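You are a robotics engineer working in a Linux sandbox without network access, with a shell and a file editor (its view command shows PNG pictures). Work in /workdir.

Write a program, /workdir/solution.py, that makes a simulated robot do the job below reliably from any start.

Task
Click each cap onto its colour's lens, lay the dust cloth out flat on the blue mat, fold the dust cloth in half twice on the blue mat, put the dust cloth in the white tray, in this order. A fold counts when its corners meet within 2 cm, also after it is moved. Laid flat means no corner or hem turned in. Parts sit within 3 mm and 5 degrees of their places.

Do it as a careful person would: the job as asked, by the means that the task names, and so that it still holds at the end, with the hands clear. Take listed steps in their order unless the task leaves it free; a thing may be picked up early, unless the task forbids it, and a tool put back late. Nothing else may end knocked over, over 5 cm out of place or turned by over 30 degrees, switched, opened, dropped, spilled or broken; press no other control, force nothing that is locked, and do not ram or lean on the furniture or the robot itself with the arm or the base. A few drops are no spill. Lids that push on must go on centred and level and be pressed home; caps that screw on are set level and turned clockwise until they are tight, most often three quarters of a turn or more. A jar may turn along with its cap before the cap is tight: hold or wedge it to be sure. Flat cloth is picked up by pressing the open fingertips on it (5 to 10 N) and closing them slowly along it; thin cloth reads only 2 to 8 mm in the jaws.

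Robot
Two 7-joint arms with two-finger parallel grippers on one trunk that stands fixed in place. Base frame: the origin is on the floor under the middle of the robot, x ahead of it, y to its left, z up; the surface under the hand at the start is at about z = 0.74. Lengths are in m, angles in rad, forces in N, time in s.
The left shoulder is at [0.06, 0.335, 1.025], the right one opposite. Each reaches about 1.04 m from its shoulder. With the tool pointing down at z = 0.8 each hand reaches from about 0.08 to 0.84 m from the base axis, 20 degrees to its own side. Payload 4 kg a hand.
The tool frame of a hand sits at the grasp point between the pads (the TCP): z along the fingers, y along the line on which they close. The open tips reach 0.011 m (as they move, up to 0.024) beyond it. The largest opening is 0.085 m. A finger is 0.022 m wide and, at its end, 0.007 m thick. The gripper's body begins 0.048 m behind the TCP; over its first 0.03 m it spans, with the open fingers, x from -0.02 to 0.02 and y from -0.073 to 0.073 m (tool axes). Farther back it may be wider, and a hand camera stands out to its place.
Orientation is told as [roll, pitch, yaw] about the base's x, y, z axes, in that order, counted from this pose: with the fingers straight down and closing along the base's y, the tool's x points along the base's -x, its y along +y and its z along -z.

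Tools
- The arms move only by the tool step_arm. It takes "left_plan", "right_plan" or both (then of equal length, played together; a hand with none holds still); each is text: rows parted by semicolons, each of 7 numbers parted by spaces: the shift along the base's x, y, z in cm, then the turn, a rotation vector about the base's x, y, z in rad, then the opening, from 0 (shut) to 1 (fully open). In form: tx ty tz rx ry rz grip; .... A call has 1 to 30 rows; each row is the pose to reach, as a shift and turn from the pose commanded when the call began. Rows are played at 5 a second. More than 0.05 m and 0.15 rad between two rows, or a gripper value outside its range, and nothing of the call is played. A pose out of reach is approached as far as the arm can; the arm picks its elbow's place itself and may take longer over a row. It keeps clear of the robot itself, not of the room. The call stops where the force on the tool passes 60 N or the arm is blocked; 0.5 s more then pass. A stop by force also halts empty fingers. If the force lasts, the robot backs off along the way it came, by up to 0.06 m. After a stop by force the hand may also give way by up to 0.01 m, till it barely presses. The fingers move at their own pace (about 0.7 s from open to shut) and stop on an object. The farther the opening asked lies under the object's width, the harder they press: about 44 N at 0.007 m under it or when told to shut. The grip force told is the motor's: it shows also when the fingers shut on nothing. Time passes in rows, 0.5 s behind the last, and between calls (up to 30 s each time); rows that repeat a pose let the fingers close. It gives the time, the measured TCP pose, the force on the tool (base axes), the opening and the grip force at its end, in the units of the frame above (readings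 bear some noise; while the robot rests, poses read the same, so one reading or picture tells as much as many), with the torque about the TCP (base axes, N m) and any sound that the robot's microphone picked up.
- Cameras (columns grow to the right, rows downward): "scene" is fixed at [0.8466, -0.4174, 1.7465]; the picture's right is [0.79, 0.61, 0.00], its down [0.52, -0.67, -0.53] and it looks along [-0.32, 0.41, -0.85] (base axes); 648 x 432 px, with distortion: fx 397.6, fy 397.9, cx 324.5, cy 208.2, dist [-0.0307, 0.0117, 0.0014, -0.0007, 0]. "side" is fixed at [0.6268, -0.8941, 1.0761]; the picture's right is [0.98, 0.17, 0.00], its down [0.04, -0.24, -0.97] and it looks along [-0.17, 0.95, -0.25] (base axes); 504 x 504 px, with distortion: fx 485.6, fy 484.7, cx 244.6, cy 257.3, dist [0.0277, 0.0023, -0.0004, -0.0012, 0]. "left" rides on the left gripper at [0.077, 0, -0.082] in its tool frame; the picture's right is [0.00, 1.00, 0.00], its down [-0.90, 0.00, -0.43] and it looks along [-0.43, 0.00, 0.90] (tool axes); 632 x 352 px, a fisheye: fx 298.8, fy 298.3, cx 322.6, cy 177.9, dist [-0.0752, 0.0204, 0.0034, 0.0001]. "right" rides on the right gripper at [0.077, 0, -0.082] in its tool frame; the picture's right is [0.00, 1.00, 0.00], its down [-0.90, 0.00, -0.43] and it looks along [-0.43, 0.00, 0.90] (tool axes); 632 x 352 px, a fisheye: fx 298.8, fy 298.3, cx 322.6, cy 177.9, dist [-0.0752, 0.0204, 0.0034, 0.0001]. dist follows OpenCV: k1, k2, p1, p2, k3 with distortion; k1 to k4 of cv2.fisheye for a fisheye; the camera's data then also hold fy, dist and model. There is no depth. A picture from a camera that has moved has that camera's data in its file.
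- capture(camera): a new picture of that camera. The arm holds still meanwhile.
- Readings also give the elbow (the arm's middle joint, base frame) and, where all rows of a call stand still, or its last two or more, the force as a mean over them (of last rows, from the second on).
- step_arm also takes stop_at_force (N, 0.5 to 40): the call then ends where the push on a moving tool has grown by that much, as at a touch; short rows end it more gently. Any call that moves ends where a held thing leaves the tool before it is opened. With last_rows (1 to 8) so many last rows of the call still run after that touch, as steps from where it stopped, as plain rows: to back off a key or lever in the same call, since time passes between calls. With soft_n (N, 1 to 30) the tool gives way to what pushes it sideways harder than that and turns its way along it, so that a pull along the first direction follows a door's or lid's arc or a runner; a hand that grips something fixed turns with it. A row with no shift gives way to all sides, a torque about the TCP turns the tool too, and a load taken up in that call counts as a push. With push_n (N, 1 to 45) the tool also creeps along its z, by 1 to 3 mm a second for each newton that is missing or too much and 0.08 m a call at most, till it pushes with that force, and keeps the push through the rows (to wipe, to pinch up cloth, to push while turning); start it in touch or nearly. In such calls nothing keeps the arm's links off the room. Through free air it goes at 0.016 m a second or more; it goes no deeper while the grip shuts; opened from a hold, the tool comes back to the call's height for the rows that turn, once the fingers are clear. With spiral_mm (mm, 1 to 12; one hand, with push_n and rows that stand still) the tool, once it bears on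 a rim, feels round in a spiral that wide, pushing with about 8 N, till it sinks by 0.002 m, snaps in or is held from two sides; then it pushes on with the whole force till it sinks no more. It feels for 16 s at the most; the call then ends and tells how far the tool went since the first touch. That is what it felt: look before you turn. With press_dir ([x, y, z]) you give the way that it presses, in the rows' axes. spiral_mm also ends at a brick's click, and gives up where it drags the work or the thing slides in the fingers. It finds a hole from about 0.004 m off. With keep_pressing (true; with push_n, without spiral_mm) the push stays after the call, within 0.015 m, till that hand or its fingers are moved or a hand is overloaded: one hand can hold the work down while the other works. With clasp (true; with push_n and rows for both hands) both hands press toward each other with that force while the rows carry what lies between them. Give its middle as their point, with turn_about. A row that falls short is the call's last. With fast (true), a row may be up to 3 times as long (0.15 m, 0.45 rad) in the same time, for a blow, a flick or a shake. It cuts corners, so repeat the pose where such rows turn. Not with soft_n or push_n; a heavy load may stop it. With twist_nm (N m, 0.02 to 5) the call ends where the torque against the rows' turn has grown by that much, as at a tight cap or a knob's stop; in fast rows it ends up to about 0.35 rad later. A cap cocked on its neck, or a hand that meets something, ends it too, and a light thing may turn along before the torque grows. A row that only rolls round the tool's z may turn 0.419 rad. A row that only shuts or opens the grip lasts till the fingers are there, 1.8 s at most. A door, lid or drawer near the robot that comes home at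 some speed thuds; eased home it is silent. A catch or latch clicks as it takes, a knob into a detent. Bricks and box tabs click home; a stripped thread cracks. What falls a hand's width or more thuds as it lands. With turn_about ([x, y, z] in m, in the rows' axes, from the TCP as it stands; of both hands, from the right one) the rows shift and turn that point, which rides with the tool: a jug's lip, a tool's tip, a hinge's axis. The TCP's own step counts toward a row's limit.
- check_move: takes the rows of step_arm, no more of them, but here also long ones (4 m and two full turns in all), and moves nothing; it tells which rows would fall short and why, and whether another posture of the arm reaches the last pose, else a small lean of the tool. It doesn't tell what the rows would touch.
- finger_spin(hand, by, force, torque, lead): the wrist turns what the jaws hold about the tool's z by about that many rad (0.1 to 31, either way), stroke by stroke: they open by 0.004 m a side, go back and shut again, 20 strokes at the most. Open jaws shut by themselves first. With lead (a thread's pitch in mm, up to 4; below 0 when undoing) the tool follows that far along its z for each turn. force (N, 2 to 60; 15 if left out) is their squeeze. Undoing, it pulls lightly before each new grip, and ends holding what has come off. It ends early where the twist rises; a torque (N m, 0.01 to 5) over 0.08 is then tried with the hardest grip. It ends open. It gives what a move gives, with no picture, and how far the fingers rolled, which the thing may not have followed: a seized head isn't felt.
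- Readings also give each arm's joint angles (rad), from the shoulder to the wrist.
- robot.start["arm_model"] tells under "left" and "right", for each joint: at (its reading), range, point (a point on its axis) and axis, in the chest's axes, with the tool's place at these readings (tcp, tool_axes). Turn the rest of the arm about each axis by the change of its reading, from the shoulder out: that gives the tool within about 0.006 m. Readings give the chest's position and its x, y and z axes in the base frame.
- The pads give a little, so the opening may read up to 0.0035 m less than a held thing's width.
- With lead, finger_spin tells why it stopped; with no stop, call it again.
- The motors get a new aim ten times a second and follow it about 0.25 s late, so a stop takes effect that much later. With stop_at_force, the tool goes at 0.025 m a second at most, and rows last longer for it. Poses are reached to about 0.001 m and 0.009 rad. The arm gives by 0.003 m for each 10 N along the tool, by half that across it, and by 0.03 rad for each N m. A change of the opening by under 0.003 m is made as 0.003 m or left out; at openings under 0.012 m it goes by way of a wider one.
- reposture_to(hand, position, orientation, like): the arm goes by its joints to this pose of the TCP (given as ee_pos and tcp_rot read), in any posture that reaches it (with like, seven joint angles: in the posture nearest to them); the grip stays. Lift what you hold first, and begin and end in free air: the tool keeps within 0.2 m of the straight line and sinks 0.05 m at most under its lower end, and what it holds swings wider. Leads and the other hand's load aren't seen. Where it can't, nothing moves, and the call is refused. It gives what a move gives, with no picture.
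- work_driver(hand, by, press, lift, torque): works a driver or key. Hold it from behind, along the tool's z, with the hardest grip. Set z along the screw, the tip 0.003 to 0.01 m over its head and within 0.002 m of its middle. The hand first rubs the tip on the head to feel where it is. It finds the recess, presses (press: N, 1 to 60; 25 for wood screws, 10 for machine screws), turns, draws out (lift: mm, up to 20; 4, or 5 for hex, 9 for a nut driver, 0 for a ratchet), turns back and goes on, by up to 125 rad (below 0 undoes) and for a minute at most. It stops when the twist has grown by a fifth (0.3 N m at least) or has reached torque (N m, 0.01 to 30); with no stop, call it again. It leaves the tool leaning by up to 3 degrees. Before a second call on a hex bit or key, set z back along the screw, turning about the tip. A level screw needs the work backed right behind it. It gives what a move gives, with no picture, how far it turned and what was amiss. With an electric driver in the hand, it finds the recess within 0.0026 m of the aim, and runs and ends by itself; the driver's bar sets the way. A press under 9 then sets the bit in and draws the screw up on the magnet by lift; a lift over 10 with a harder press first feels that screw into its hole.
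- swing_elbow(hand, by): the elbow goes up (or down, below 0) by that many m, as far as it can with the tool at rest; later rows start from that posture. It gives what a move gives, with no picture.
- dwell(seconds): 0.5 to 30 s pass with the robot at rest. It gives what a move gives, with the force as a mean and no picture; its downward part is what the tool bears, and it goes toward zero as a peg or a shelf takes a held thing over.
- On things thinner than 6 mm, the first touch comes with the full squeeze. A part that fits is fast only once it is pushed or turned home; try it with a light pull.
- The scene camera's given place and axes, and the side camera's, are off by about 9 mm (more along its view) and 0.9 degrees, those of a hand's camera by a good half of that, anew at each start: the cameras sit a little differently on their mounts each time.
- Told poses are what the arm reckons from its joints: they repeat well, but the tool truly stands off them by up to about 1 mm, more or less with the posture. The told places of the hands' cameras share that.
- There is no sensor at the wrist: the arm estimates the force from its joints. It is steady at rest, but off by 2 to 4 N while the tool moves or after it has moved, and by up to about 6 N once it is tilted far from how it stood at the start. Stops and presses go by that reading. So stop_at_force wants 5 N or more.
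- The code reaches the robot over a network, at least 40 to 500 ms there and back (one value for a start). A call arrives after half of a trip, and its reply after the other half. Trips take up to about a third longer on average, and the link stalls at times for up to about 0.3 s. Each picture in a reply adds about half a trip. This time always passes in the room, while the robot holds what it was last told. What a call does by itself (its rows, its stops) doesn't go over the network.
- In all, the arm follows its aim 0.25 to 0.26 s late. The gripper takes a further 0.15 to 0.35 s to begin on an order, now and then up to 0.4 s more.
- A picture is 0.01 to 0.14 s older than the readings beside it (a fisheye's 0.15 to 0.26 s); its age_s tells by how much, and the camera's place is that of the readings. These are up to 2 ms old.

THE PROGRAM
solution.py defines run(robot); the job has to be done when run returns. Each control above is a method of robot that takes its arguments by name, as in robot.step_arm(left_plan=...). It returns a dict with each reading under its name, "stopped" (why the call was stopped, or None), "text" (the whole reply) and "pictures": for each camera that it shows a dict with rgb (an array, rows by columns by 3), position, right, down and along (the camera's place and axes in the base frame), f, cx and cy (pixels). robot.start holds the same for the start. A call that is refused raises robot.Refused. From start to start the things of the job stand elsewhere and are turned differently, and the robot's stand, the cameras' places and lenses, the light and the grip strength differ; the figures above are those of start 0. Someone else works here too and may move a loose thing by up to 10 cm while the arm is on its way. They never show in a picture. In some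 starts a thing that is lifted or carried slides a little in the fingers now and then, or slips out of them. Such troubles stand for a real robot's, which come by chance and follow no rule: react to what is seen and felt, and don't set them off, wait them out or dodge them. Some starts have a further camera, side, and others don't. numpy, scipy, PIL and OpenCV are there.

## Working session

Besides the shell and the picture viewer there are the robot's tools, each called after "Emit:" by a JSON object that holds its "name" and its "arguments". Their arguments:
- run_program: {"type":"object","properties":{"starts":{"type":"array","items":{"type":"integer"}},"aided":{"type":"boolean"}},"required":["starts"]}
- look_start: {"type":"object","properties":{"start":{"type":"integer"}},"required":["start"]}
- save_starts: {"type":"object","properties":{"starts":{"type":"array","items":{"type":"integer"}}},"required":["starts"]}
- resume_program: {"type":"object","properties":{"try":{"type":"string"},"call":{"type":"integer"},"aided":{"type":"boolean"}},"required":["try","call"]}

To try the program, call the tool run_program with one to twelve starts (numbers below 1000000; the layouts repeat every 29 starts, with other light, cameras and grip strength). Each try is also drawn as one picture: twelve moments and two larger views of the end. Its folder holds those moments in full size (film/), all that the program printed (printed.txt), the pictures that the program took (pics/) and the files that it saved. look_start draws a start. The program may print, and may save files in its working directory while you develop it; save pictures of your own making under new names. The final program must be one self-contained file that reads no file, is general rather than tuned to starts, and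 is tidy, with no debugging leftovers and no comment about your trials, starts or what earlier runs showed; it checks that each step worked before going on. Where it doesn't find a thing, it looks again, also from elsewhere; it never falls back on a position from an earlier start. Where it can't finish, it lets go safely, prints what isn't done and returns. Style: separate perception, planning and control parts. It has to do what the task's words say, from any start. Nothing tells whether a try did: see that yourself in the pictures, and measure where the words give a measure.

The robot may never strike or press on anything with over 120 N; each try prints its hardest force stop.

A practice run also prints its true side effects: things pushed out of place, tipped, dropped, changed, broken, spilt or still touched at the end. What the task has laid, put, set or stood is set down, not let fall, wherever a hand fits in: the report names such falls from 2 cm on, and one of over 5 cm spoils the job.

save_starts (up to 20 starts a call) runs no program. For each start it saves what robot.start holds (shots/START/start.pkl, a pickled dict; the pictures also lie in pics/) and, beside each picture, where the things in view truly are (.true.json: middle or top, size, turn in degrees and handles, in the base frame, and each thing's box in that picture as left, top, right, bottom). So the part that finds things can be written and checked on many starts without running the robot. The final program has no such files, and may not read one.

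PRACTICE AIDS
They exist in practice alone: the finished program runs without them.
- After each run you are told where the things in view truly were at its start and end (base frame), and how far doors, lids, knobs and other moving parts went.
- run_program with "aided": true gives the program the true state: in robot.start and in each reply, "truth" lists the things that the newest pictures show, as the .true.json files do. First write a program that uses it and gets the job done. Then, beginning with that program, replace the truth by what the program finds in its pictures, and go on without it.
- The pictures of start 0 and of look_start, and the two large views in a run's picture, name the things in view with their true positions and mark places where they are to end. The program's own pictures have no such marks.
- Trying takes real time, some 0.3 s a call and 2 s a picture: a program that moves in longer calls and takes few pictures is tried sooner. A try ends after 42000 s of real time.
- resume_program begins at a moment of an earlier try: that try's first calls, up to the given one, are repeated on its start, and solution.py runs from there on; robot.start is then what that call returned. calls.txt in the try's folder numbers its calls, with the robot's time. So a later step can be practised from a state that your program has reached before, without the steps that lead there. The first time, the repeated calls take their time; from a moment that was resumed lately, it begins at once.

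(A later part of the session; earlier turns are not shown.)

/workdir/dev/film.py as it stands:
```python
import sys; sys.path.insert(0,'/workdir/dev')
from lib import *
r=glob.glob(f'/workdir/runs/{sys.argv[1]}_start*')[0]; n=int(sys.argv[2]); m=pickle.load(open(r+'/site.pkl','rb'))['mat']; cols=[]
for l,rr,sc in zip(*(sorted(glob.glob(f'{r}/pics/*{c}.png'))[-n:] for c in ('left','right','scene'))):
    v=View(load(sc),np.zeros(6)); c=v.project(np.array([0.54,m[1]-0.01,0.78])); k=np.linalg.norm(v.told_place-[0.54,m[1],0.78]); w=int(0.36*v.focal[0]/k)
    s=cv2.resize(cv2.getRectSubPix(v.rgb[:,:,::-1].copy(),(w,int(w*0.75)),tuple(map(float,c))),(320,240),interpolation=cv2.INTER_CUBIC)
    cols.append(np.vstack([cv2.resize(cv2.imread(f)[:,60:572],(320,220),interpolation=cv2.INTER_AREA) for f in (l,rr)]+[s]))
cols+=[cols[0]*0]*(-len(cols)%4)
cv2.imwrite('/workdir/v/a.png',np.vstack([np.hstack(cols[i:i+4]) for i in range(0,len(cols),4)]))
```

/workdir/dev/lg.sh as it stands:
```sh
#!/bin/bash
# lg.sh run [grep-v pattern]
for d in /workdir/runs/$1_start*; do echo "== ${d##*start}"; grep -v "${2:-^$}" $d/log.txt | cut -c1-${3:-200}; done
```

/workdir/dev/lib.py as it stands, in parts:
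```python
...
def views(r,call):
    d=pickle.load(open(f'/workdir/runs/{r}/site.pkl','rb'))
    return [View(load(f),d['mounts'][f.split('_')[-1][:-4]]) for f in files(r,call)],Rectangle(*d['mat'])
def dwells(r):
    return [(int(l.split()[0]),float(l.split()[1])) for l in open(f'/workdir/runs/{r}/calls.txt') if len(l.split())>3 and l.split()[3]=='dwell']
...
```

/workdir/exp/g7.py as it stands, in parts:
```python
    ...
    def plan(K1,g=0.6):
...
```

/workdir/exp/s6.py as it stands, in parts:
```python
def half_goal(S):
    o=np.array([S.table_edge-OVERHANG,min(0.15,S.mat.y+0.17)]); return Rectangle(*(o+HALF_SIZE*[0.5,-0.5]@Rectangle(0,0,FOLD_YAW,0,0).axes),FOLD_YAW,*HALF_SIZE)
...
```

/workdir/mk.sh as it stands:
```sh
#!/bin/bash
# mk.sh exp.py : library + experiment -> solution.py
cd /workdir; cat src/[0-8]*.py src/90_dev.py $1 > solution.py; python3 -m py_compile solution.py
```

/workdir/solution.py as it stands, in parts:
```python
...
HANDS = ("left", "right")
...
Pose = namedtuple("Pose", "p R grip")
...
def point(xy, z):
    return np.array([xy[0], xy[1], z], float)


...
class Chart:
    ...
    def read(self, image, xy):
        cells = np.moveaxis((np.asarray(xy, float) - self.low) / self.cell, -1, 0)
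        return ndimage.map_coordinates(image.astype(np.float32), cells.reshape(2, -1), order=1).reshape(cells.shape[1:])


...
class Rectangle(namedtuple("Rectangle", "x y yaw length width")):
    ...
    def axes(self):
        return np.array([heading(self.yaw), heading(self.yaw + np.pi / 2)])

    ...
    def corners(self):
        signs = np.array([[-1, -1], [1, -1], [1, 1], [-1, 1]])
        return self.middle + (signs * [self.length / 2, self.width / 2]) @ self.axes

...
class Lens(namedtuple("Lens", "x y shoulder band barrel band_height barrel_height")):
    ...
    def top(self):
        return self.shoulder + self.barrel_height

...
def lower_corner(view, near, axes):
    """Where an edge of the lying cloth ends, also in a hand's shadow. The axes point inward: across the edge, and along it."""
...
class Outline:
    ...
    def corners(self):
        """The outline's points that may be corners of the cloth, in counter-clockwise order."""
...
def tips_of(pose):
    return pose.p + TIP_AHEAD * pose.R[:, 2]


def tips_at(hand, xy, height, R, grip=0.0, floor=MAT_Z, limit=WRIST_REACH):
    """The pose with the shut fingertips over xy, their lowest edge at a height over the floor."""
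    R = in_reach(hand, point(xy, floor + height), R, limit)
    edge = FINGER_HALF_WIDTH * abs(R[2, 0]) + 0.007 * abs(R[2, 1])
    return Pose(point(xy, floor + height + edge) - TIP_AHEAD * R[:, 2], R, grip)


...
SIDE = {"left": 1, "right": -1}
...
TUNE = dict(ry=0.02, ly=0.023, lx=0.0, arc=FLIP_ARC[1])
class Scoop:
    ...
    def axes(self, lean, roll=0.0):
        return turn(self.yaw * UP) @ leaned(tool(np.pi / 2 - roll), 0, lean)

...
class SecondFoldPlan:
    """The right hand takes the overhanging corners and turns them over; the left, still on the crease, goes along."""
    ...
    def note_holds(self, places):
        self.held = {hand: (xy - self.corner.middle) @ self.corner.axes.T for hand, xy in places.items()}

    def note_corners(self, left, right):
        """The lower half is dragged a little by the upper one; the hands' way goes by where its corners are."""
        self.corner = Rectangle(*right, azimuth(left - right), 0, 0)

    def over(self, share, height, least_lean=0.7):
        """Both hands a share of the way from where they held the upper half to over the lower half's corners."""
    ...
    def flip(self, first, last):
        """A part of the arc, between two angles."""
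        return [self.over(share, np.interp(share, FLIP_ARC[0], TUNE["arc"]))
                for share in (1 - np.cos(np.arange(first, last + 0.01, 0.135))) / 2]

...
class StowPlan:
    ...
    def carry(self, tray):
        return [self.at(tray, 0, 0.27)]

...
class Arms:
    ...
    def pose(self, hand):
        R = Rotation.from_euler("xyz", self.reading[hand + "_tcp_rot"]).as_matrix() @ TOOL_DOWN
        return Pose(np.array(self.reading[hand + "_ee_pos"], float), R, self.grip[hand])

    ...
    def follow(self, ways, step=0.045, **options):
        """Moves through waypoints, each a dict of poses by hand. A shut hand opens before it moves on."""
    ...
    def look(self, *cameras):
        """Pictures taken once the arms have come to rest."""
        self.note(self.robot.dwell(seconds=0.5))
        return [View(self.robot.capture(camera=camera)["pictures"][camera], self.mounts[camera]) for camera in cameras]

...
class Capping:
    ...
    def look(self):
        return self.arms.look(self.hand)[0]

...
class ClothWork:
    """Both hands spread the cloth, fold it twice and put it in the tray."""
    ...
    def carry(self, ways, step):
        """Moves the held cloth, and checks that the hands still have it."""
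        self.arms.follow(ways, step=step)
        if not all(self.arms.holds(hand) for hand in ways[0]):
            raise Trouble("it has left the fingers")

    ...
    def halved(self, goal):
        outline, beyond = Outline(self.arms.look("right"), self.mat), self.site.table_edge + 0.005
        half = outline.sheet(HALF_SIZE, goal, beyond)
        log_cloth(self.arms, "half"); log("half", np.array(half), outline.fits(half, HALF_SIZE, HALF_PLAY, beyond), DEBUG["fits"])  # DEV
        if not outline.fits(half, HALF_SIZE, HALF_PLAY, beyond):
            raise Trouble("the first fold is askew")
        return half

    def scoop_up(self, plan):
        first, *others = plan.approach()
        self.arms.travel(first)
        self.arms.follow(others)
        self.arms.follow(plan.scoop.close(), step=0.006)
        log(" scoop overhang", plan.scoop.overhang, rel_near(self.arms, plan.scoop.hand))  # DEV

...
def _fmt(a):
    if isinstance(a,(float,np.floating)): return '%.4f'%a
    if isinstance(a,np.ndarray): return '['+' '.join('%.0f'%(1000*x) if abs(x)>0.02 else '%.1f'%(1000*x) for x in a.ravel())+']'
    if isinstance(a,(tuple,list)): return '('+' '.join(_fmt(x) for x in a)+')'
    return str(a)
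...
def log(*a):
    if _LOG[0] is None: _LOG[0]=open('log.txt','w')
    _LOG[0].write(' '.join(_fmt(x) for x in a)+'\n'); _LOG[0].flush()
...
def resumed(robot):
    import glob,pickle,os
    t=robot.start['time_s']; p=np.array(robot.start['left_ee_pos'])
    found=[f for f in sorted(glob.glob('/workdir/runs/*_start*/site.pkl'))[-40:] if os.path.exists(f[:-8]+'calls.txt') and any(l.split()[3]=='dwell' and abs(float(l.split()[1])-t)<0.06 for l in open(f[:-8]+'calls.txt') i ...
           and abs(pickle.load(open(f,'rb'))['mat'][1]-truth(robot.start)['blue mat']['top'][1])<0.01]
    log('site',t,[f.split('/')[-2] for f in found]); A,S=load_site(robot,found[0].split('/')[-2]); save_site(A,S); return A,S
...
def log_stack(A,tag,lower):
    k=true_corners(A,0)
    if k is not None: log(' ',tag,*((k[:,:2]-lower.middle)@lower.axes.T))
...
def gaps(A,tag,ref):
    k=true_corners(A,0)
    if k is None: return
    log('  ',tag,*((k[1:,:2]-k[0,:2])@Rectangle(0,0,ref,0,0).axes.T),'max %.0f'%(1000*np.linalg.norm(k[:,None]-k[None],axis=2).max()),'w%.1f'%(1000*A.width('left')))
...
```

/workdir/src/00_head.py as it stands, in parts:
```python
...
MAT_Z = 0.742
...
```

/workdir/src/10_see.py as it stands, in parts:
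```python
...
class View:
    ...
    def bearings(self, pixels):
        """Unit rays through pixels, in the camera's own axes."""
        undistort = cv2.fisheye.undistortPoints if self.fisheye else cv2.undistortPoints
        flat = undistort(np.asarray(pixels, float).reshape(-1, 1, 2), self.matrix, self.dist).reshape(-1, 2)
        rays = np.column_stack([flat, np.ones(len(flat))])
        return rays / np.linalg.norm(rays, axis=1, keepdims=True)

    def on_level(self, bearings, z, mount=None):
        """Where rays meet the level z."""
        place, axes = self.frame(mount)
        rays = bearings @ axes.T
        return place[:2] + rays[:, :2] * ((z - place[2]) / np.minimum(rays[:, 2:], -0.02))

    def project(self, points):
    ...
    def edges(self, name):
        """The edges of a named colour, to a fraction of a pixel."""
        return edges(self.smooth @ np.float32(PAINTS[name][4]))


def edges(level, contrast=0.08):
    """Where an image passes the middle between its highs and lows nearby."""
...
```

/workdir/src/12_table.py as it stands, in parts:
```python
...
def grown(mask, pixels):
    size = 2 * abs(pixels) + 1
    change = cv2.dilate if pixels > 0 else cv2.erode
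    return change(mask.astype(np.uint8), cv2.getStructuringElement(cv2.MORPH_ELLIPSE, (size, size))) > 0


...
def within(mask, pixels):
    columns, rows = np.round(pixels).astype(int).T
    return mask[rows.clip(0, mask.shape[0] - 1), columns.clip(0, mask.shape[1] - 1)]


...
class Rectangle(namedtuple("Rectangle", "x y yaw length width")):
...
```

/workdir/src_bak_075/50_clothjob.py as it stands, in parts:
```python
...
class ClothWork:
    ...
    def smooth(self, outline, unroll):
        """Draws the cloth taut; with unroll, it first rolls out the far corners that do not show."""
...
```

```bash
cd /workdir; head -2 exp/s6.py >> src/90_dev.py; ./mk.sh exp/s7.py; python3 -m pyflakes solution.py 2>&1 | head; tail -3 src/90_dev.py | cut -c1-120
```

```text
python3.13: No module named pyflakes
    log('  ',tag,*((k[1:,:2]-k[0,:2])@Rectangle(0,0,ref,0,0).axes.T),'max %.0f'%(1000*np.linalg.norm(k[:,None]-k[None],a
def half_goal(S):
    o=np.array([S.table_edge-OVERHANG,min(0.15,S.mat.y+0.17)]); return Rectangle(*(o+HALF_SIZE*[0.5,-0.5]@Rectangle(0,0,
```

```bash
cd /workdir; cat > dev/names.py <<'EOF'
import symtable,sys,builtins,ast
src=open(sys.argv[1]).read(); top=symtable.symtable(src,'s','exec')
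known={s.get_name() for s in top.get_symbols() if s.is_assigned() or s.is_imported() or s.is_namespace()}|set(dir(builtins))
def walk(t):
    for s in t.get_symbols():
        if s.is_global() and s.is_referenced() and s.get_name() not in known: print('UNDEFINED',s.get_name(),'in',t.get_name())
    for c in t.get_children(): walk(c)
walk(top)
tree=ast.parse(src); defs={n.name for n in ast.walk(tree) if isinstance(n,ast.FunctionDef)}
stores={n.attr for n in ast.walk(tree) if isinstance(n,ast.Attribute) and isinstance(n.ctx,ast.Store)}
for n in ast.walk(tree):
    if isinstance(n,ast.Attribute) and isinstance(n.ctx,ast.Load) and isinstance(n.value,ast.Name) and n.value.id in('self','plan','W','A','arms') and n.attr not in defs|stores|{'x','y','yaw','length','width'}: print('ATTR?',n.value.id,n.attr,n.lineno)
if len(sys.argv)>2:
    used={n.id for n in ast.walk(tree) if isinstance(n,ast.Name) and isinstance(n.ctx,ast.Load)}|{n.attr for n in ast.walk(tree) if isinstance(n,ast.Attribute) and isinstance(n.ctx,ast.Load)}
    print('unused',sorted((known-set(dir(builtins))|defs|stores)-used))
EOF
echo 'python3 dev/names.py solution.py' >> mk.sh; sed -i 's/py_compile solution.py$/py_compile solution.py/' mk.sh; cat mk.sh; ./mk.sh exp/s7.py
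```

```text
#!/bin/bash
# mk.sh exp.py : library + experiment -> solution.py
cd /workdir; cat src/[0-8]*.py src/90_dev.py $1 > solution.py; python3 -m py_compile solution.py
python3 dev/names.py solution.py
UNDEFINED self in top
ATTR? self shoulder 377
ATTR? self barrel_height 377
ATTR? self band 380
ATTR? self shoulder 380
ATTR? self barrel 381
ATTR? self shoulder 381
ATTR? self shoulder 380
ATTR? self band_height 380
```

Emit:
{"name": "resume_program", "arguments": {"try": "142_start26", "call": 249, "aided": true}}

```text
start 26: the program ran to its end; ended at 424 s after 40 calls; force stops 0; side effects: none; picture: runs/143_start26/film.png
truly, at the start (base frame, m): purple lens cap middle [0.732, -0.282, 0.746], turned 120.0 degrees; red lens cap middle [0.648, -0.287, 0.746], turned -174.0 degrees; yellow lens cap middle [0.447, -0.266, 0.746], turned -52.0 degrees; green lens cap middle [0.497, -0.421, 0.746], turned 167.0 degrees; blue lens cap middle [0.566, -0.297, 0.746], turned -166.0 degrees; dust cloth middle [0.639, 0.078, 0.751], its own corners [[0.485, -0.102, 0.743], [0.642, -0.056, 0.743], [0.8, 0.25, 0.761], [0.658, 0.205, 0.743]], 39% lying open; blue mat top [0.675, 0.09, 0.742], turned -90.0 degrees; white tray top [0.68, 0.485, 0.744], turned -87.0 degrees; chamber cover middle [0.58, -0.47, 0.757], turned -90.0 degrees
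truly, at the end (base frame, m): purple lens cap middle [0.503, -0.22, 0.776], turned 114.0 degrees; red lens cap middle [0.607, -0.371, 0.746], turned -178.0 degrees; yellow lens cap middle [0.611, -0.22, 0.79], turned -39.0 degrees; green lens cap middle [0.67, -0.22, 0.778], turned -130.0 degrees; blue lens cap middle [0.733, -0.22, 0.786], turned -169.0 degrees; dust cloth middle [0.576, -0.011, 0.755], its own corners [[0.486, 0.068, 0.749], [0.484, 0.045, 0.753], [0.484, 0.046, 0.755], [0.488, 0.029, 0.743]], 23% lying open; blue mat top [0.675, 0.09, 0.742], turned -90.0 degrees; white tray top [0.68, 0.485, 0.744], turned -87.0 degrees; white tray middle [0.68, 0.485, 0.755], turned -87.0 degrees
```

```bash
cd /workdir; cat runs/143_start26/log.txt | cut -c1-220; python3 dev/film.py 143 4
```

```text
site 371.5000 (122_start26 123_start26 124_start26 128_start26 134_start26 142_start26)
 CLOTH half t373 [501 -133 744] [401 144 728] 21:4 30:2 open 0.52 top 0.769
half [534 41 404 198 301] True ([-1.0 3.3] [-1.5 -1.1 0.0 1.7 2.6] 513)
 scoop overhang 0.0354 (r c1 w2.9 [-11.3 0.0 -18.9])
rel [162 -2.7]
  hang [-5.6 65] [9.7 76] [8.6 76] [-6.4 56]
  drag [13.1 -9.4] [9.6 -84] [7.5 -85] [4.2 -39]
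  turn [5.1 -30] [8.3 -168] [7.2 -169] [8.5 -45]
  back1 [-2.9 5.8] [7.9 -107] [7.9 -107] [1.5 -9.7]
  back2 [-3.9 5.9] [5.6 -49] [4.7 -48] [1.6 -8.7]
  landed [2.0 25] [4.4 -1.4] [4.7 1.5] [2.2 -13.3]
  r up [4.1 26] [-0.2 3.0] [-1.0 5.1] [2.2 -13.3]
  l up [4.1 26] [-0.2 3.0] [-0.1 4.0] [2.2 -13.3]
   END [-4.3 -23] [-4.2 -22] [-1.9 -39] max 40 w25.9
  STEP t=424.3  (right hand out of reach, approached as far as the arm can: row 14 (row 14: joint 5, 7 at its end (1 is at the shoulder); short by 0.008 m and 0.105 ra right joints [0.56, 0.436, 0.058, 1.499, 3.063, -0.8
CRASH ^^^^^^^^^^^^^^^^^^^^^^^^^^^^^^^^^^^^^^^^^^^^^^^^^^^
               for hand, goal in goals.items()}, **options)
               ^^^^^^^^^^^^^^^^^^^^^^^^^^^^^^^^^^^^^^^^^^^^
  File "solution.py", line 1268, in play
    raise Trouble("an arm could not go on")
<run_path>.Trouble: an arm could not go on
```

View /workdir/v/a.png

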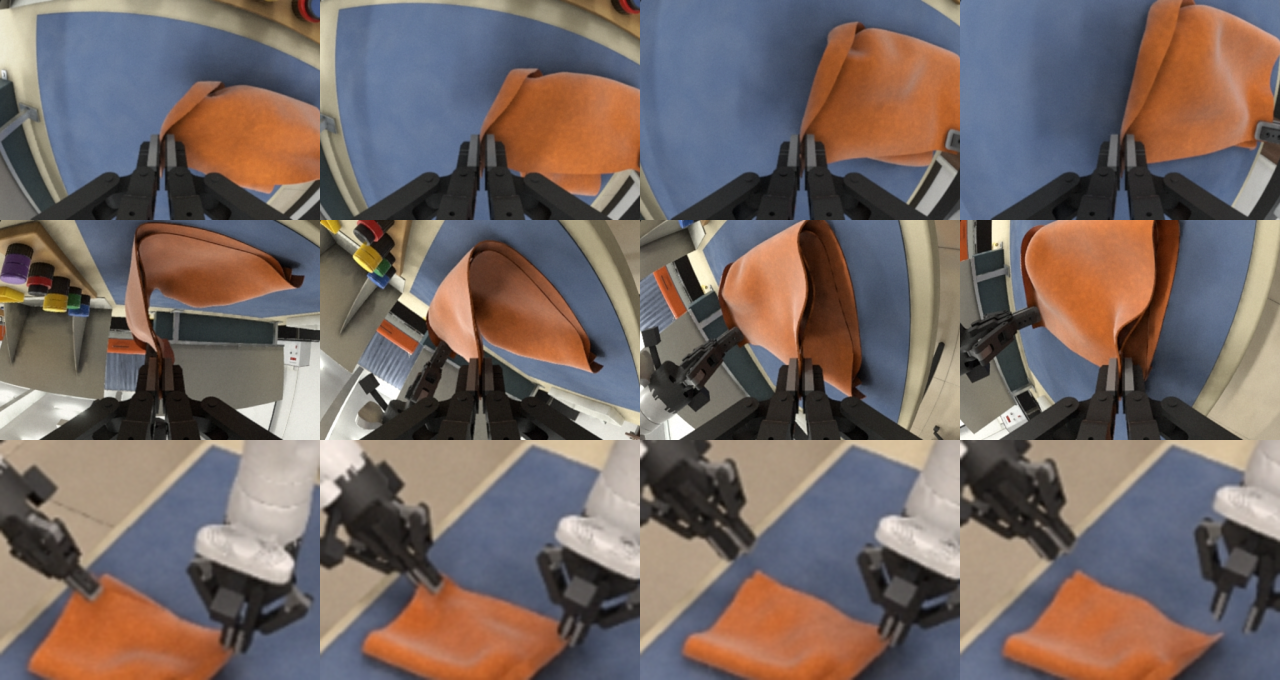

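```bash
cd /workdir; ls runs/143_start26/pics | tail -22 | tr '\n' ' '; python3 - <<'EOF'
import cv2,glob,numpy as np
fs=sorted(glob.glob('/workdir/runs/143_start26/pics/*_right.png'))[-4:]
a=cv2.imread(fs[0])[0:200,250:570]; b=cv2.imread(fs[1])[80:280,250:570]
sc=sorted(glob.glob('/workdir/runs/143_start26/pics/*_scene.png'))
cv2.imwrite('/workdir/v/a.png',np.hstack([cv2.resize(x,None,fx=2,fy=2,interpolation=cv2.INTER_CUBIC) for x in (a,b)]))
EOF
```

```text
311_left.json 311_left.png 312_right.json 312_right.png 313_scene.json 313_scene.png 316_left.json 316_left.png 317_right.json 317_right.png 318_scene.json 318_scene.png 321_left.json 321_left.png 322_right.json 322_right.png 323_scene.json 323_scene.png 326_scene.json 326_scene.png 329_scene.json 329_scene.png 
```

View /workdir/v/a.png

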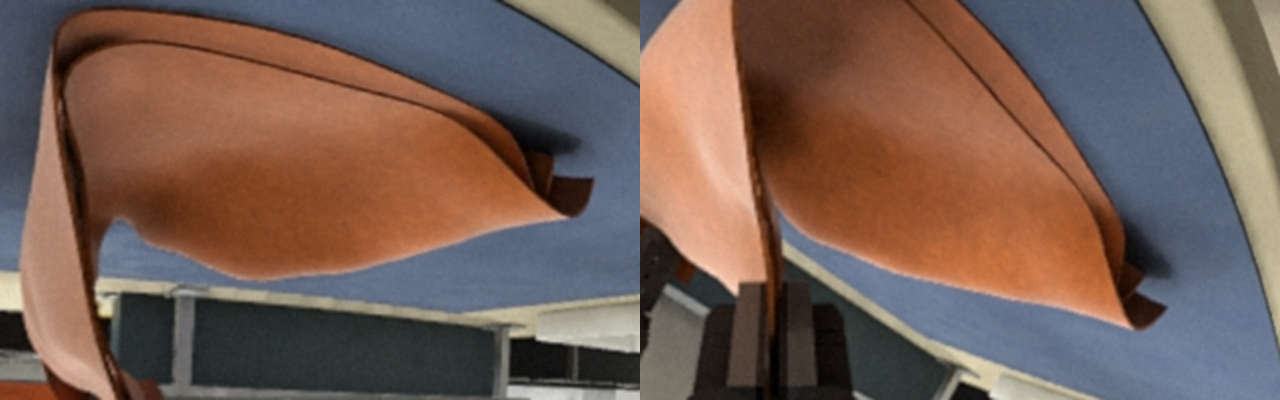

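```bash
cd /workdir; for r in 123 124 125 126 127 128 129 130 131 132 133 134 135 136 137 138 139; do for d in runs/${r}_start*; do echo "== ${d##*/}"; grep -h "rot \|released\|END\|VARIANT\|before" $d/log.txt | cut -c1-150 | head -6; done; done
```

```text
== 123_start26
rot 7.9
== 124_start26
== 125_start23
== 126_start3
== 127_start20
== 128_start26
  rot 7 moved [-2.6 1.1] [0.9 -0.9] [45 155] [45 154] [0.9 -0.9]
  rot 14 moved [3.7 -15.0] [-0.9 -3.1] [8.9 36] [7.5 36] [-1.5 -3.9]
   END [1.9 7.4] [5.8 -0.7] [0.6 0.8] max 9 w25.9
== 129_start23
  rot -4 moved [-2.5 13.0] [1.4 -1.0] [15.3 150] [16.9 149] [0.7 0.2]
  rot -3 moved [-1.7 11.1] [-0.3 -1.1] [5.4 23] [5.4 23] [0.1 -0.1]
   END [8.1 -4.0] [11.8 -8.5] [0.7 1.9] max 15 w25.7
== 130_start3
  rot -4 moved [-0.8 12.1] [2.4 -0.2] [10.4 151] [10.1 150] [0.2 -0.6]
  rot -5 moved [0.4 12.4] [0.5 0.6] [2.8 21] [1.1 22] [-0.7 -0.1]
   END [-4.2 6.6] [10.5 -3.3] [-1.0 0.3] max 18 w25.1
== 131_start20
  rot 5 moved [-5.5 1.9] [1.1 -3.5] [46 156] [43 156] [3.9 -0.5]
  rot 14 moved [2.1 -18.3] [-1.3 -2.7] [10.1 37] [8.8 41] [2.0 -0.2]
   END [1.0 3.0] [9.0 -3.1] [3.2 2.6] max 13 w25.5
== 132_start3
VARIANT 3 (0 0)
   END [4.8 7.9] [-3.1 3.2] [-1.9 0.6] max 13 w25.7
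== 133_start23
VARIANT 4 (0 0)
   END [9.4 -3.5] [6.1 -6.6] [-0.2 2.2] max 12 w25.7
== 134_start26
  rot 8 moved [-0.2 -7.3] [-0.5 -0.4] [46 164] [46 163] [-0.5 -0.4]
  rot 14 moved [3.2 -19.1] [-0.7 -5.8] [10.1 29] [9.1 31] [-1.3 -6.6]
   END [0.4 22] [3.8 23] [0.6 0.8] max 26 w25.2
== 135_start3
  rot -1 moved [0.6 1.2] [2.1 0.2] [22 159] [22 158] [-0.1 0.1]
  rot -2 moved [1.3 1.8] [-0.5 0.4] [3.8 20] [3.2 21] [-1.8 -0.2]
   END [0.6 7.3] [2.3 8.8] [-2.2 -0.2] max 20 w25.7
== 136_start20
  rot 5 moved [-2.6 -6.9] [0.9 -3.5] [44 166] [41 165] [3.7 -0.5]
  rot 6 moved [-0.9 -16.5] [-3.3 -2.1] [8.8 28] [6.7 32] [-0.5 0.9]
   END [-1.2 12.1] [-3.7 18.1] [3.7 2.5] max 19 w26.0
== 137_start23
  rot -3 moved [-0.6 5.2] [1.4 -1.6] [17.8 158] [18.4 157] [0.8 -0.4]
  rot -2 moved [0.3 3.6] [-0.3 -1.9] [6.7 22] [5.2 24] [-0.9 -0.6]
   END [-1.4 4.8] [-4.3 2.7] [0.7 1.9] max 7 w25.7
== 138_start3
== 139_start3
```

```bash
cd /workdir; sed -i "s/^python3 dev\/names.py solution.py/python3 dev\/names.py solution.py | grep -v 'self in top\\\\|self shoulder\\\\|self barrel\\\\|self band'/" mk.sh; cat > exp/r21.py <<'EOF'
def run(robot):
    A,S=resumed(robot); W=ClothWork(A,S)
    try:
        TUNE.update(ry=0.014,ly=0.021)
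        half=W.halved(half_goal(S)); plan=SecondFoldPlan(half,S.table_edge); W.scoop_up(plan)
        def st(tag,cams=('left','right','scene')): v=A.look(*cams); log_stack(A,tag,plan.corner); return v
        plan.note_holds({hand: tips_of(A.pose(hand))[:2] for hand in HANDS})
        for first, last in ((0, 1.485), (1.755, 2.7)):
            W.carry(plan.flip(first, last), 0.045)
            plan.note_corners(*(lower_corner(view, near, half.axes * [[-SIDE[hand]], [1]]) for hand, view, near in zip(HANDS, A.look(*HANDS), half.corners[[1, 0]])))
            log_stack(A, "rot %.0f moved %s" % (np.degrees(plan.corner.yaw - half.yaw), _fmt((plan.corner.middle - half.corners[0]) @ half.axes.T)), plan.corner)
        G=plan.corner; P=plan.over(1,0.014,0.75); r=P['right']
        A.follow([plan.over(1,0.024,0.75),P],step=0.015); st('landed')
        A.follow([{'right':Pose(r.p+point(-0.015*G.axes[0],0.05),r.R,0.25)}],step=0.03); st('r up')
        A.follow([{"left":tips_at("left",tips_of(P['left'])[:2]+0.025*G.axes[0],0.05,P['left'].R,0.3)}],step=0.015); st('l up'); gaps(A,'END',G.yaw)
    except Exception as t:
        import traceback; log('CRASH',traceback.format_exc()[-300:])
EOF
./mk.sh exp/r21.py
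```

```text
(no output)
```

Emit:
{"name": "resume_program", "arguments": {"try": "136_start20", "call": 215, "aided": true}}

```text
start 20: the program ran to its end; ended at 486 s after 29 calls; force stops 0; side effects: none; picture: runs/144_start20/film.png
truly, at the start (base frame, m): purple lens cap middle [0.679, -0.394, 0.746], turned -60.0 degrees; red lens cap middle [0.584, -0.353, 0.746], turned -91.0 degrees; yellow lens cap middle [0.474, -0.479, 0.746], turned 30.0 degrees; green lens cap middle [0.746, -0.381, 0.746], turned 132.0 degrees; blue lens cap middle [0.493, -0.363, 0.746], turned -162.0 degrees; dust cloth middle [0.616, 0.021, 0.751], its own corners [[0.486, -0.178, 0.743], [0.635, -0.114, 0.743], [0.755, 0.211, 0.76], [0.618, 0.148, 0.743]], 39% lying open; blue mat top [0.675, 0.04, 0.742], turned -90.0 degrees; white tray top [0.613, 0.445, 0.744], turned -89.0 degrees; chamber cover middle [0.58, -0.52, 0.757], turned -90.0 degrees; scrap tray middle [0.72, -0.52, 0.751], turned -90.0 degrees
truly, at the end (base frame, m): purple lens cap middle [0.503, -0.27, 0.776], turned -37.0 degrees; red lens cap middle [0.555, -0.27, 0.782], turned -125.0 degrees; yellow lens cap middle [0.611, -0.27, 0.79], turned 7.0 degrees; green lens cap middle [0.67, -0.27, 0.778], turned 160.0 degrees; blue lens cap middle [0.733, -0.27, 0.786], turned -83.0 degrees; dust cloth middle [0.549, -0.044, 0.747], its own corners [[0.513, -0.155, 0.743], [0.513, -0.152, 0.748], [0.518, -0.156, 0.747], [0.514, -0.151, 0.745]], 27% lying open; blue mat top [0.675, 0.04, 0.742], turned -90.0 degrees; white tray top [0.613, 0.445, 0.744], turned -89.0 degrees; chamber cover middle [0.58, -0.52, 0.757], turned -90.0 degrees; scrap tray middle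 [0.72, -0.52, 0.751], turned -90.0 degrees
```

```bash
cd /workdir; dev/lg.sh 144 "site\|half" 180; python3 dev/film.py 144 3
```

```text
== 20
 scoop overhang 0.0358 (r c1 w2.5 [-12.7 0.0 -17.8])
  rot 5 moved [-5.4 1.1] [1.5 -3.8] [46 154] [44 154] [4.3 -0.8]
  rot 14 moved [4.1 -17.8] [-2.7 -1.8] [6.6 32] [4.6 36] [-0.2 1.4]
  landed [-2.7 -1.8] [8.5 -0.3] [5.8 4.3] [0.6 0.8]
  r up [-2.7 -1.8] [-0.1 0.0] [0.7 -5.6] [0.6 0.8]
  l up [-2.7 -1.8] [-0.8 0.6] [0.7 -5.6] [0.6 0.8]
   END [1.8 2.4] [3.3 -3.8] [3.2 2.6] max 7 w25.5
```

```bash
cd /workdir; ls runs | tail -4; tail -5 solution.py | cut -c1-120
```

```text
141_start3
142_start26
143_start26
144_start20
        A.follow([plan.over(1,0.024,0.75),P],step=0.015); st('landed')
        A.follow([{'right':Pose(r.p+point(-0.015*G.axes[0],0.05),r.R,0.25)}],step=0.03); st('r up')
        A.follow([{"left":tips_at("left",tips_of(P['left'])[:2]+0.025*G.axes[0],0.05,P['left'].R,0.3)}],step=0.015); st(
    except Exception as t:
        import traceback; log('CRASH',traceback.format_exc()[-300:])
```

Emit:
{"name": "resume_program", "arguments": {"try": "137_start23", "call": 229, "aided": true}}

```text
start 23: the program ran to its end; ended at 450 s after 29 calls; force stops 0; side effects: none; picture: runs/145_start23/film.png
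truly, at the start (base frame, m): purple lens cap middle [0.77, -0.499, 0.746], turned 80.0 degrees; red lens cap middle [0.753, -0.433, 0.746], turned 13.0 degrees; yellow lens cap middle [0.481, -0.471, 0.746], turned -97.0 degrees; green lens cap middle [0.671, -0.453, 0.746], turned 61.0 degrees; blue lens cap middle [0.569, -0.453, 0.746], turned -61.0 degrees; dust cloth middle [0.667, -0.033, 0.751], its own corners [[0.587, -0.256, 0.743], [0.718, -0.159, 0.743], [0.754, 0.185, 0.762], [0.638, 0.092, 0.743]], 38% lying open; blue mat top [0.675, -0.06, 0.742], turned -90.0 degrees; white tray top [0.698, 0.343, 0.744], turned -88.0 degrees; chamber cover middle [0.58, -0.62, 0.757], turned -90.0 degrees; scrap tray middle [0.72, -0.62, 0.751], turned -90.0 degrees
truly, at the end (base frame, m): purple lens cap middle [0.503, -0.37, 0.776], turned 91.0 degrees; red lens cap middle [0.555, -0.37, 0.782], turned 24.0 degrees; yellow lens cap middle [0.611, -0.37, 0.79], turned -120.0 degrees; green lens cap middle [0.67, -0.37, 0.778], turned 44.0 degrees; blue lens cap middle [0.733, -0.37, 0.786], turned 17.0 degrees; dust cloth middle [0.561, -0.078, 0.749], its own corners [[0.5, -0.174, 0.743], [0.5, -0.174, 0.748], [0.508, -0.181, 0.744], [0.499, -0.173, 0.745]], 27% lying open; blue mat top [0.675, -0.06, 0.742], turned -90.0 degrees; white tray top [0.698, 0.343, 0.744], turned -88.0 degrees; white tray middle [0.698, 0.343, 0.755], turned -88.0 degrees
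```

Emit:
{"name": "resume_program", "arguments": {"try": "141_start3", "call": 197, "aided": true}}

```text
start 3: the program ran to its end; ended at 339 s after 29 calls; force stops 0; side effects: none; picture: runs/146_start3/film.png
truly, at the start (base frame, m): purple lens cap middle [0.68, -0.404, 0.746], turned -147.0 degrees; red lens cap middle [0.59, -0.352, 0.746], turned 109.0 degrees; yellow lens cap middle [0.658, -0.336, 0.746], turned -20.0 degrees; green lens cap middle [0.749, -0.363, 0.746], turned -108.0 degrees; blue lens cap middle [0.487, -0.395, 0.746], turned -19.0 degrees; dust cloth middle [0.631, 0.083, 0.751], its own corners [[0.51, -0.122, 0.743], [0.657, -0.049, 0.743], [0.758, 0.28, 0.761], [0.627, 0.211, 0.743]], 38% lying open; blue mat top [0.675, 0.04, 0.742], turned -90.0 degrees; white tray top [0.673, 0.436, 0.744], turned -91.0 degrees; chamber cover middle [0.58, -0.52, 0.757], turned -90.0 degrees; scrap tray middle [0.72, -0.52, 0.751], turned -90.0 degrees
truly, at the end (base frame, m): purple lens cap middle [0.503, -0.27, 0.776], turned -118.0 degrees; red lens cap middle [0.555, -0.27, 0.782], turned 125.0 degrees; yellow lens cap middle [0.611, -0.27, 0.79], turned 26.0 degrees; green lens cap middle [0.67, -0.27, 0.778], turned -92.0 degrees; blue lens cap middle [0.733, -0.27, 0.786], turned 50.0 degrees; dust cloth middle [0.565, -0.042, 0.748], its own corners [[0.504, -0.139, 0.744], [0.507, -0.134, 0.747], [0.517, -0.128, 0.747], [0.503, -0.14, 0.746]], 26% lying open; blue mat top [0.675, 0.04, 0.742], turned -90.0 degrees; white tray top [0.673, 0.436, 0.744], turned -91.0 degrees; chamber cover middle [0.579, -0.523, 0.757], turned -90.0 degrees
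```

Emit:
{"name": "resume_program", "arguments": {"try": "143_start26", "call": 249, "aided": true}}

```text
start 26: the program ran to its end; ended at 395 s after 10 calls; force stops 0; side effects: lc cloth is still touched; picture: runs/147_start26/film.png
truly, at the start (base frame, m): purple lens cap middle [0.732, -0.282, 0.746], turned 120.0 degrees; red lens cap middle [0.648, -0.287, 0.746], turned -174.0 degrees; yellow lens cap middle [0.447, -0.266, 0.746], turned -52.0 degrees; green lens cap middle [0.497, -0.421, 0.746], turned 167.0 degrees; blue lens cap middle [0.566, -0.297, 0.746], turned -166.0 degrees; dust cloth middle [0.639, 0.078, 0.751], its own corners [[0.485, -0.102, 0.743], [0.642, -0.056, 0.743], [0.8, 0.25, 0.761], [0.658, 0.205, 0.743]], 39% lying open; blue mat top [0.675, 0.09, 0.742], turned -90.0 degrees; white tray top [0.68, 0.485, 0.744], turned -87.0 degrees; chamber cover middle [0.58, -0.47, 0.757], turned -90.0 degrees
truly, at the end (base frame, m): purple lens cap middle [0.503, -0.22, 0.776], turned 114.0 degrees; red lens cap middle [0.607, -0.371, 0.746], turned -178.0 degrees; yellow lens cap middle [0.611, -0.22, 0.79], turned -39.0 degrees; green lens cap middle [0.67, -0.22, 0.778], turned -130.0 degrees; blue lens cap middle [0.733, -0.22, 0.786], turned -169.0 degrees; dust cloth middle [0.528, 0.01, 0.769], its own corners [[0.501, -0.138, 0.744], [0.462, 0.019, 0.861], [0.462, 0.018, 0.862], [0.5, -0.138, 0.745]], 32% lying open; blue mat top [0.675, 0.09, 0.742], turned -90.0 degrees; white tray top [0.68, 0.485, 0.744], turned -87.0 degrees; white tray middle [0.68, 0.485, 0.755], turned -87.0 degrees
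```

```bash
cd /workdir; for r in 145 146 147; do dev/lg.sh $r "site\|half" 180; done
```

```text
== 23
 scoop overhang 0.0350 (r c1 w2.7 [-13.8 0.7 -19.4])
  rot -3 moved [-1.8 11.4] [1.7 -2.0] [17.6 149] [18.6 149] [1.1 -0.7]
  rot -1 moved [-1.0 5.7] [-0.2 -1.4] [7.0 19.4] [6.4 21] [-0.7 -0.1]
  landed [-0.6 -2.3] [5.4 1.8] [4.8 3.1] [-0.2 -1.4]
  r up [0.4 -2.7] [0.0 -3.6] [5.2 -12.1] [-0.2 -1.4]
  l up [0.4 -2.7] [0.4 -2.7] [5.2 -12.1] [-0.2 -1.4]
   END [0.0 0.0] [4.9 -9.5] [-0.6 1.3] max 12 w25.7
== 3
 scoop overhang 0.0330 (r c1 w2.4 [-12.0 0.3 -19.2])
  rot -3 moved [-1.1 10.0] [1.6 -0.4] [18.5 150] [18.1 149] [0.7 -0.1]
  rot -3 moved [-0.4 8.6] [0.5 -0.0] [4.1 15.7] [2.2 16.4] [-1.7 -0.3]
  landed [1.4 -12.1] [4.3 1.8] [2.4 2.5] [-1.7 -12.0]
  r up [2.7 -11.5] [7.8 -9.1] [18.3 -6.5] [1.4 -12.1]
  l up [2.7 -11.5] [7.2 -7.8] [18.7 -5.6] [1.4 -12.1]
   END [4.5 3.7] [16.0 5.9] [-1.3 -0.6] max 18 w25.1
== 26
 scoop overhang 0.0351 (r c1 w2.9 [-12.2 -0.1 -19.6])
                        ~~~~~~~~~~~~^^^^^^^^^^^^^^^^^^^^^^^^^^^^^^^^^^^^^^^^^^^^^^
  File "solution.py", line 514, in lower_corner
```

```bash
cd /workdir; python3 - <<'EOF'
import cv2,glob,numpy as np
rows=[]
for r in ('144','145','146'):
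    fs=sorted(glob.glob(f'/workdir/runs/{r}_start*/pics/*_right.png'))[-4:]
    rows.append(np.hstack([cv2.resize(cv2.imread(f)[80:330,170:490],(320,250)) for f in fs]))
l=[sorted(glob.glob(f'/workdir/runs/147_start*/pics/*_{c}.png'))[-1] for c in ('left','right')]
rows.append(np.hstack([cv2.resize(cv2.imread(f),(640,352))[60:310] for f in l]))
cv2.imwrite('/workdir/v/a.png',np.vstack(rows))
EOF
tail -4 runs/147_start26/log.txt
```

```text
  File "solution.py", line 514, in lower_corner
    raise Trouble("the lower half is not in sight")
<run_path>.Trouble: the lower half is not in sight
```

View /workdir/v/a.png

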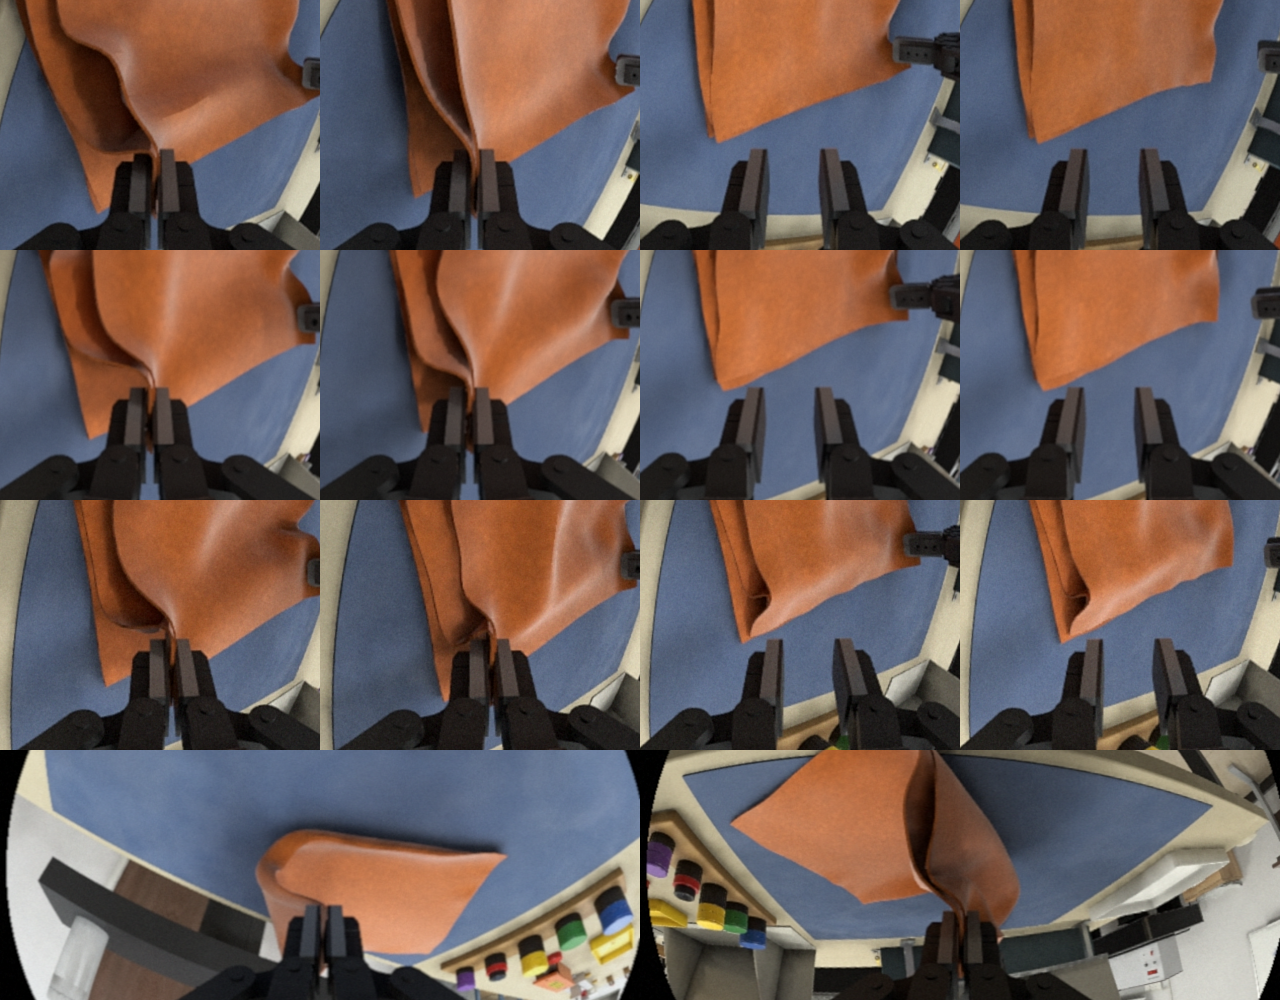

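```bash
cd /workdir; cat dev/lib.py | head -30; cat src/10_see.py; cat runs/147_start26/log.txt | head -4 | cut -c1-150
```

```text
import sys,glob,json,pickle; sys.path.insert(0,'/workdir/dev'); sys.path.insert(0,'/workdir')
from cam import load; from layouts import things; from montage import montage
for _f in sorted(glob.glob('/workdir/src/[0-8]*.py')): exec(compile(open(_f).read(),_f,'exec'))
def files(r,call):
    """pictures taken by the captures that follow this dwell call"""
    r='/workdir/runs/'+r; L=[l.split() for l in open(r+'/calls.txt') if len(l.split())>3 and l.split()[0].isdigit()]
    caps=[int(l[0]) for l in L if l[3]=='capture']; fs=[f for f in sorted(glob.glob(r+'/pics/*.png')) if not f.split('/')[-1].startswith('000')]
    caps=caps[len(caps)-len(fs):]; out=[]; k=call+1
    while k in caps: out.append(fs[caps.index(k)]); k+=1
    return out
def views(r,call):
    d=pickle.load(open(f'/workdir/runs/{r}/site.pkl','rb'))
    return [View(load(f),d['mounts'][f.split('_')[-1][:-4]]) for f in files(r,call)],Rectangle(*d['mat'])
def dwells(r):
    return [(int(l.split()[0]),float(l.split()[1])) for l in open(f'/workdir/runs/{r}/calls.txt') if len(l.split())>3 and l.split()[3]=='dwell']
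def at(r,t): return min(dwells(r),key=lambda d:abs(d[1]-t))[0]
def crop(v,xy,h,size=330,z=0.748):
    P=v.project(np.array([[xy[0]+i*h,xy[1]+j*h,z] for i in(-1,1) for j in(-1,1)])); c=v.project(np.array([xy[0],xy[1],z])); n=int(np.ptp(P,axis=0).max())
    return cv2.resize(cv2.getRectSubPix(v.rgb[:,:,::-1].copy(),(n,n),tuple(map(float,c))),(size,size),interpolation=cv2.INTER_CUBIC)

# ---------------------------------------------------------------------------
# Perception: cameras
# ---------------------------------------------------------------------------

# Hue range in degrees, least saturation, least brightness, and the RGB weights that bring it out.
PAINTS = {
    "purple": (250, 310, 0.16, 0.2, (0, -1, 1)),
    "red": (340, 372, 0.25, 0.25, (1, -1.3, 0.3)),
    "yellow": (43, 72, 0.36, 0.4, (0, 1, -1)),
    "green": (100, 170, 0.18, 0.15, (-1, 1, 0)),
    "blue": (205, 235, 0.44, 0.3, (-1, 0, 1)),
    "mat": (195, 245, 0.14, 0.15, (-1, 0, 1)),
    "table": (26, 100, 0.03, 0.42, (1, 0, -1)),
    "cloth": (-10, 48, 0.46, 0.2, (1, -0.2, -0.8)),
    "warm": (-25, 62, 0.18, 0.2, (1, -0.2, -0.8)),
}
CAP_COLOURS = ("purple", "red", "yellow", "green", "blue")


class View:
    """A picture and its camera, whose told place is corrected by a mount (shift and turn)."""

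    def __init__(self, picture, mount):
        self.rgb = picture["rgb"]  # DEV
        self.smooth = cv2.GaussianBlur(np.float32(picture["rgb"]) / 255, (0, 0), 0.6)
        self.hsv = cv2.cvtColor(self.smooth, cv2.COLOR_RGB2HSV)
        self.mount = mount
        self.told_place = np.array(picture["position"], float)
        self.told_axes = Rotation.from_matrix(np.array([picture[k] for k in ("right", "down", "along")]).T).as_matrix()
        self.focal = np.array([picture["f"], picture.get("fy", picture["f"])])
        self.middle = np.array([picture["cx"], picture["cy"]])
        self.matrix = np.array([[self.focal[0], 0, self.middle[0]], [0, self.focal[1], self.middle[1]], [0, 0, 1]])
        self.fisheye = picture.get("model") == "fisheye"
        self.dist = np.array(picture.get("dist", [0] * 5), float)
        value = self.hsv[..., 2]
        self.brightness = value / np.percentile(np.append(value[self.paint("table")], 0.6), 60)

    def frame(self, mount=None):
        mount = self.mount if mount is None else mount
        return self.told_place + self.told_axes @ mount[:3], self.told_axes @ turn(mount[3:])

    def bearings(self, pixels):
        """Unit rays through pixels, in the camera's own axes."""
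        undistort = cv2.fisheye.undistortPoints if self.fisheye else cv2.undistortPoints
        flat = undistort(np.asarray(pixels, float).reshape(-1, 1, 2), self.matrix, self.dist).reshape(-1, 2)
        rays = np.column_stack([flat, np.ones(len(flat))])
        return rays / np.linalg.norm(rays, axis=1, keepdims=True)

    def on_level(self, bearings, z, mount=None):
        """Where rays meet the level z."""
        place, axes = self.frame(mount)
        rays = bearings @ axes.T
        return place[:2] + rays[:, :2] * ((z - place[2]) / np.minimum(rays[:, 2:], -0.02))

    def project(self, points):
        place, axes = self.frame()
        x, y, z = np.moveaxis((np.asarray(points, float) - place) @ axes, -1, 0)
        k = self.dist
        if self.fisheye:
            radius = np.maximum(np.hypot(x, y), 1e-9)
            angle = np.minimum(np.arctan2(radius, z), 1.5)
            scale = angle * np.polyval([*k[::-1], 1], angle ** 2) / radius
            x, y = x * scale, y * scale
        else:
            x, y = x / np.maximum(z, 1e-3), y / np.maximum(z, 1e-3)
            r2 = x * x + y * y
            scale = np.polyval([k[4], k[1], k[0], 1], r2)
            x, y = (x * scale + 2 * k[2] * x * y + k[3] * (r2 + 2 * x * x),
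                    y * scale + 2 * k[3] * x * y + k[2] * (r2 + 2 * y * y))
        return np.stack([x, y], -1) * self.focal + self.middle

    def paint(self, name):
        """The pixels of a named colour."""
        low, high, saturation, brightness, _ = PAINTS[name]
        hue = (self.hsv[..., 0] - low) % 360
        return (hue <= high - low) & (self.hsv[..., 1] >= saturation) & (self.hsv[..., 2] >= brightness)

    def edges(self, name):
        """The edges of a named colour, to a fraction of a pixel."""
        return edges(self.smooth @ np.float32(PAINTS[name][4]))


def edges(level, contrast=0.08):
    """Where an image passes the middle between its highs and lows nearby."""
    window = np.ones((7, 7), np.uint8)
    high, low = cv2.dilate(level, window), cv2.erode(level, window)
    level = level - (high + low) / 2
    found = []
    for step in ((0, 1), (1, 0)):
        ahead = np.roll(level, np.negative(step), (0, 1))
        crossing = (level * ahead < 0) & (high - low > contrast) & (np.abs(level - ahead) > 0.1 * (high - low))
        rows, columns = np.nonzero(crossing[:-1, :-1])
        share = level[rows, columns] / (level[rows, columns] - ahead[rows, columns])
        found.append(np.column_stack([columns + share * step[1], rows + share * step[0]]))
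    return np.vstack(found)

site 371.5000 (122_start26 123_start26 124_start26 128_start26 134_start26 142_start26 143_start26)
 CLOTH half t373 [501 -133 744] [401 144 728] 21:4 30:2 open 0.52 top 0.769
half [535 41 404 198 301] True ([-1.0 3.2] [-1.5 -1.0 -0.0 1.8 2.6] 516)
 scoop overhang 0.0351 (r c1 w2.9 [-12.2 -0.1 -19.6])
```

```bash
cd /workdir/dev; cat > t3.py <<'EOF'
from lib import *
r='147_start26'; d=dwells(r)[-1][0]; vs,mat=views(r,d)
half=Rectangle(.535,.041,.404,.198,.301)
for hand,v,near in zip(HANDS,vs,half.corners[[1,0]]):
    axes=half.axes*[[-SIDE[hand]],[1]]
    red,_,blue=np.moveaxis(v.smooth,-1,0); w=(red-blue)/(red+blue+0.05)
    px=edges(w,0.3); ok=within(grown(w>0.25,3)&grown(grown(w<-0.1,-1),4),px)
    rim=(v.on_level(v.bearings(px),MAT_Z+0.003)-near)@axes.T; box=np.all(np.abs(rim-[0,0.025])<[0.03,0.06],axis=1)
    c=v.project(point(near+[0.015,0.03]@axes,0.745)).astype(int); o=v.project(point(near+[-0.03,0.03]@axes,0.742)).astype(int)
    print(hand,box.sum(),(box&ok).sum(),c,w[c[1],c[0]],v.smooth[c[1],c[0]],o,w[o[1],o[0]],v.smooth[o[1],o[0]])
EOF
python3 t3.py
```

```text
left 79 39 [492 163] 0.1899938 [0.476935   0.35561985 0.31665763] [521 119] -0.1792626 [0.40070522 0.4678312  0.5866673 ]
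right 163 163 [126 132] 0.36770418 [0.77165043 0.49440807 0.3432951 ] [90 96] -0.16626458 [0.359618   0.41130775 0.51302004]
```

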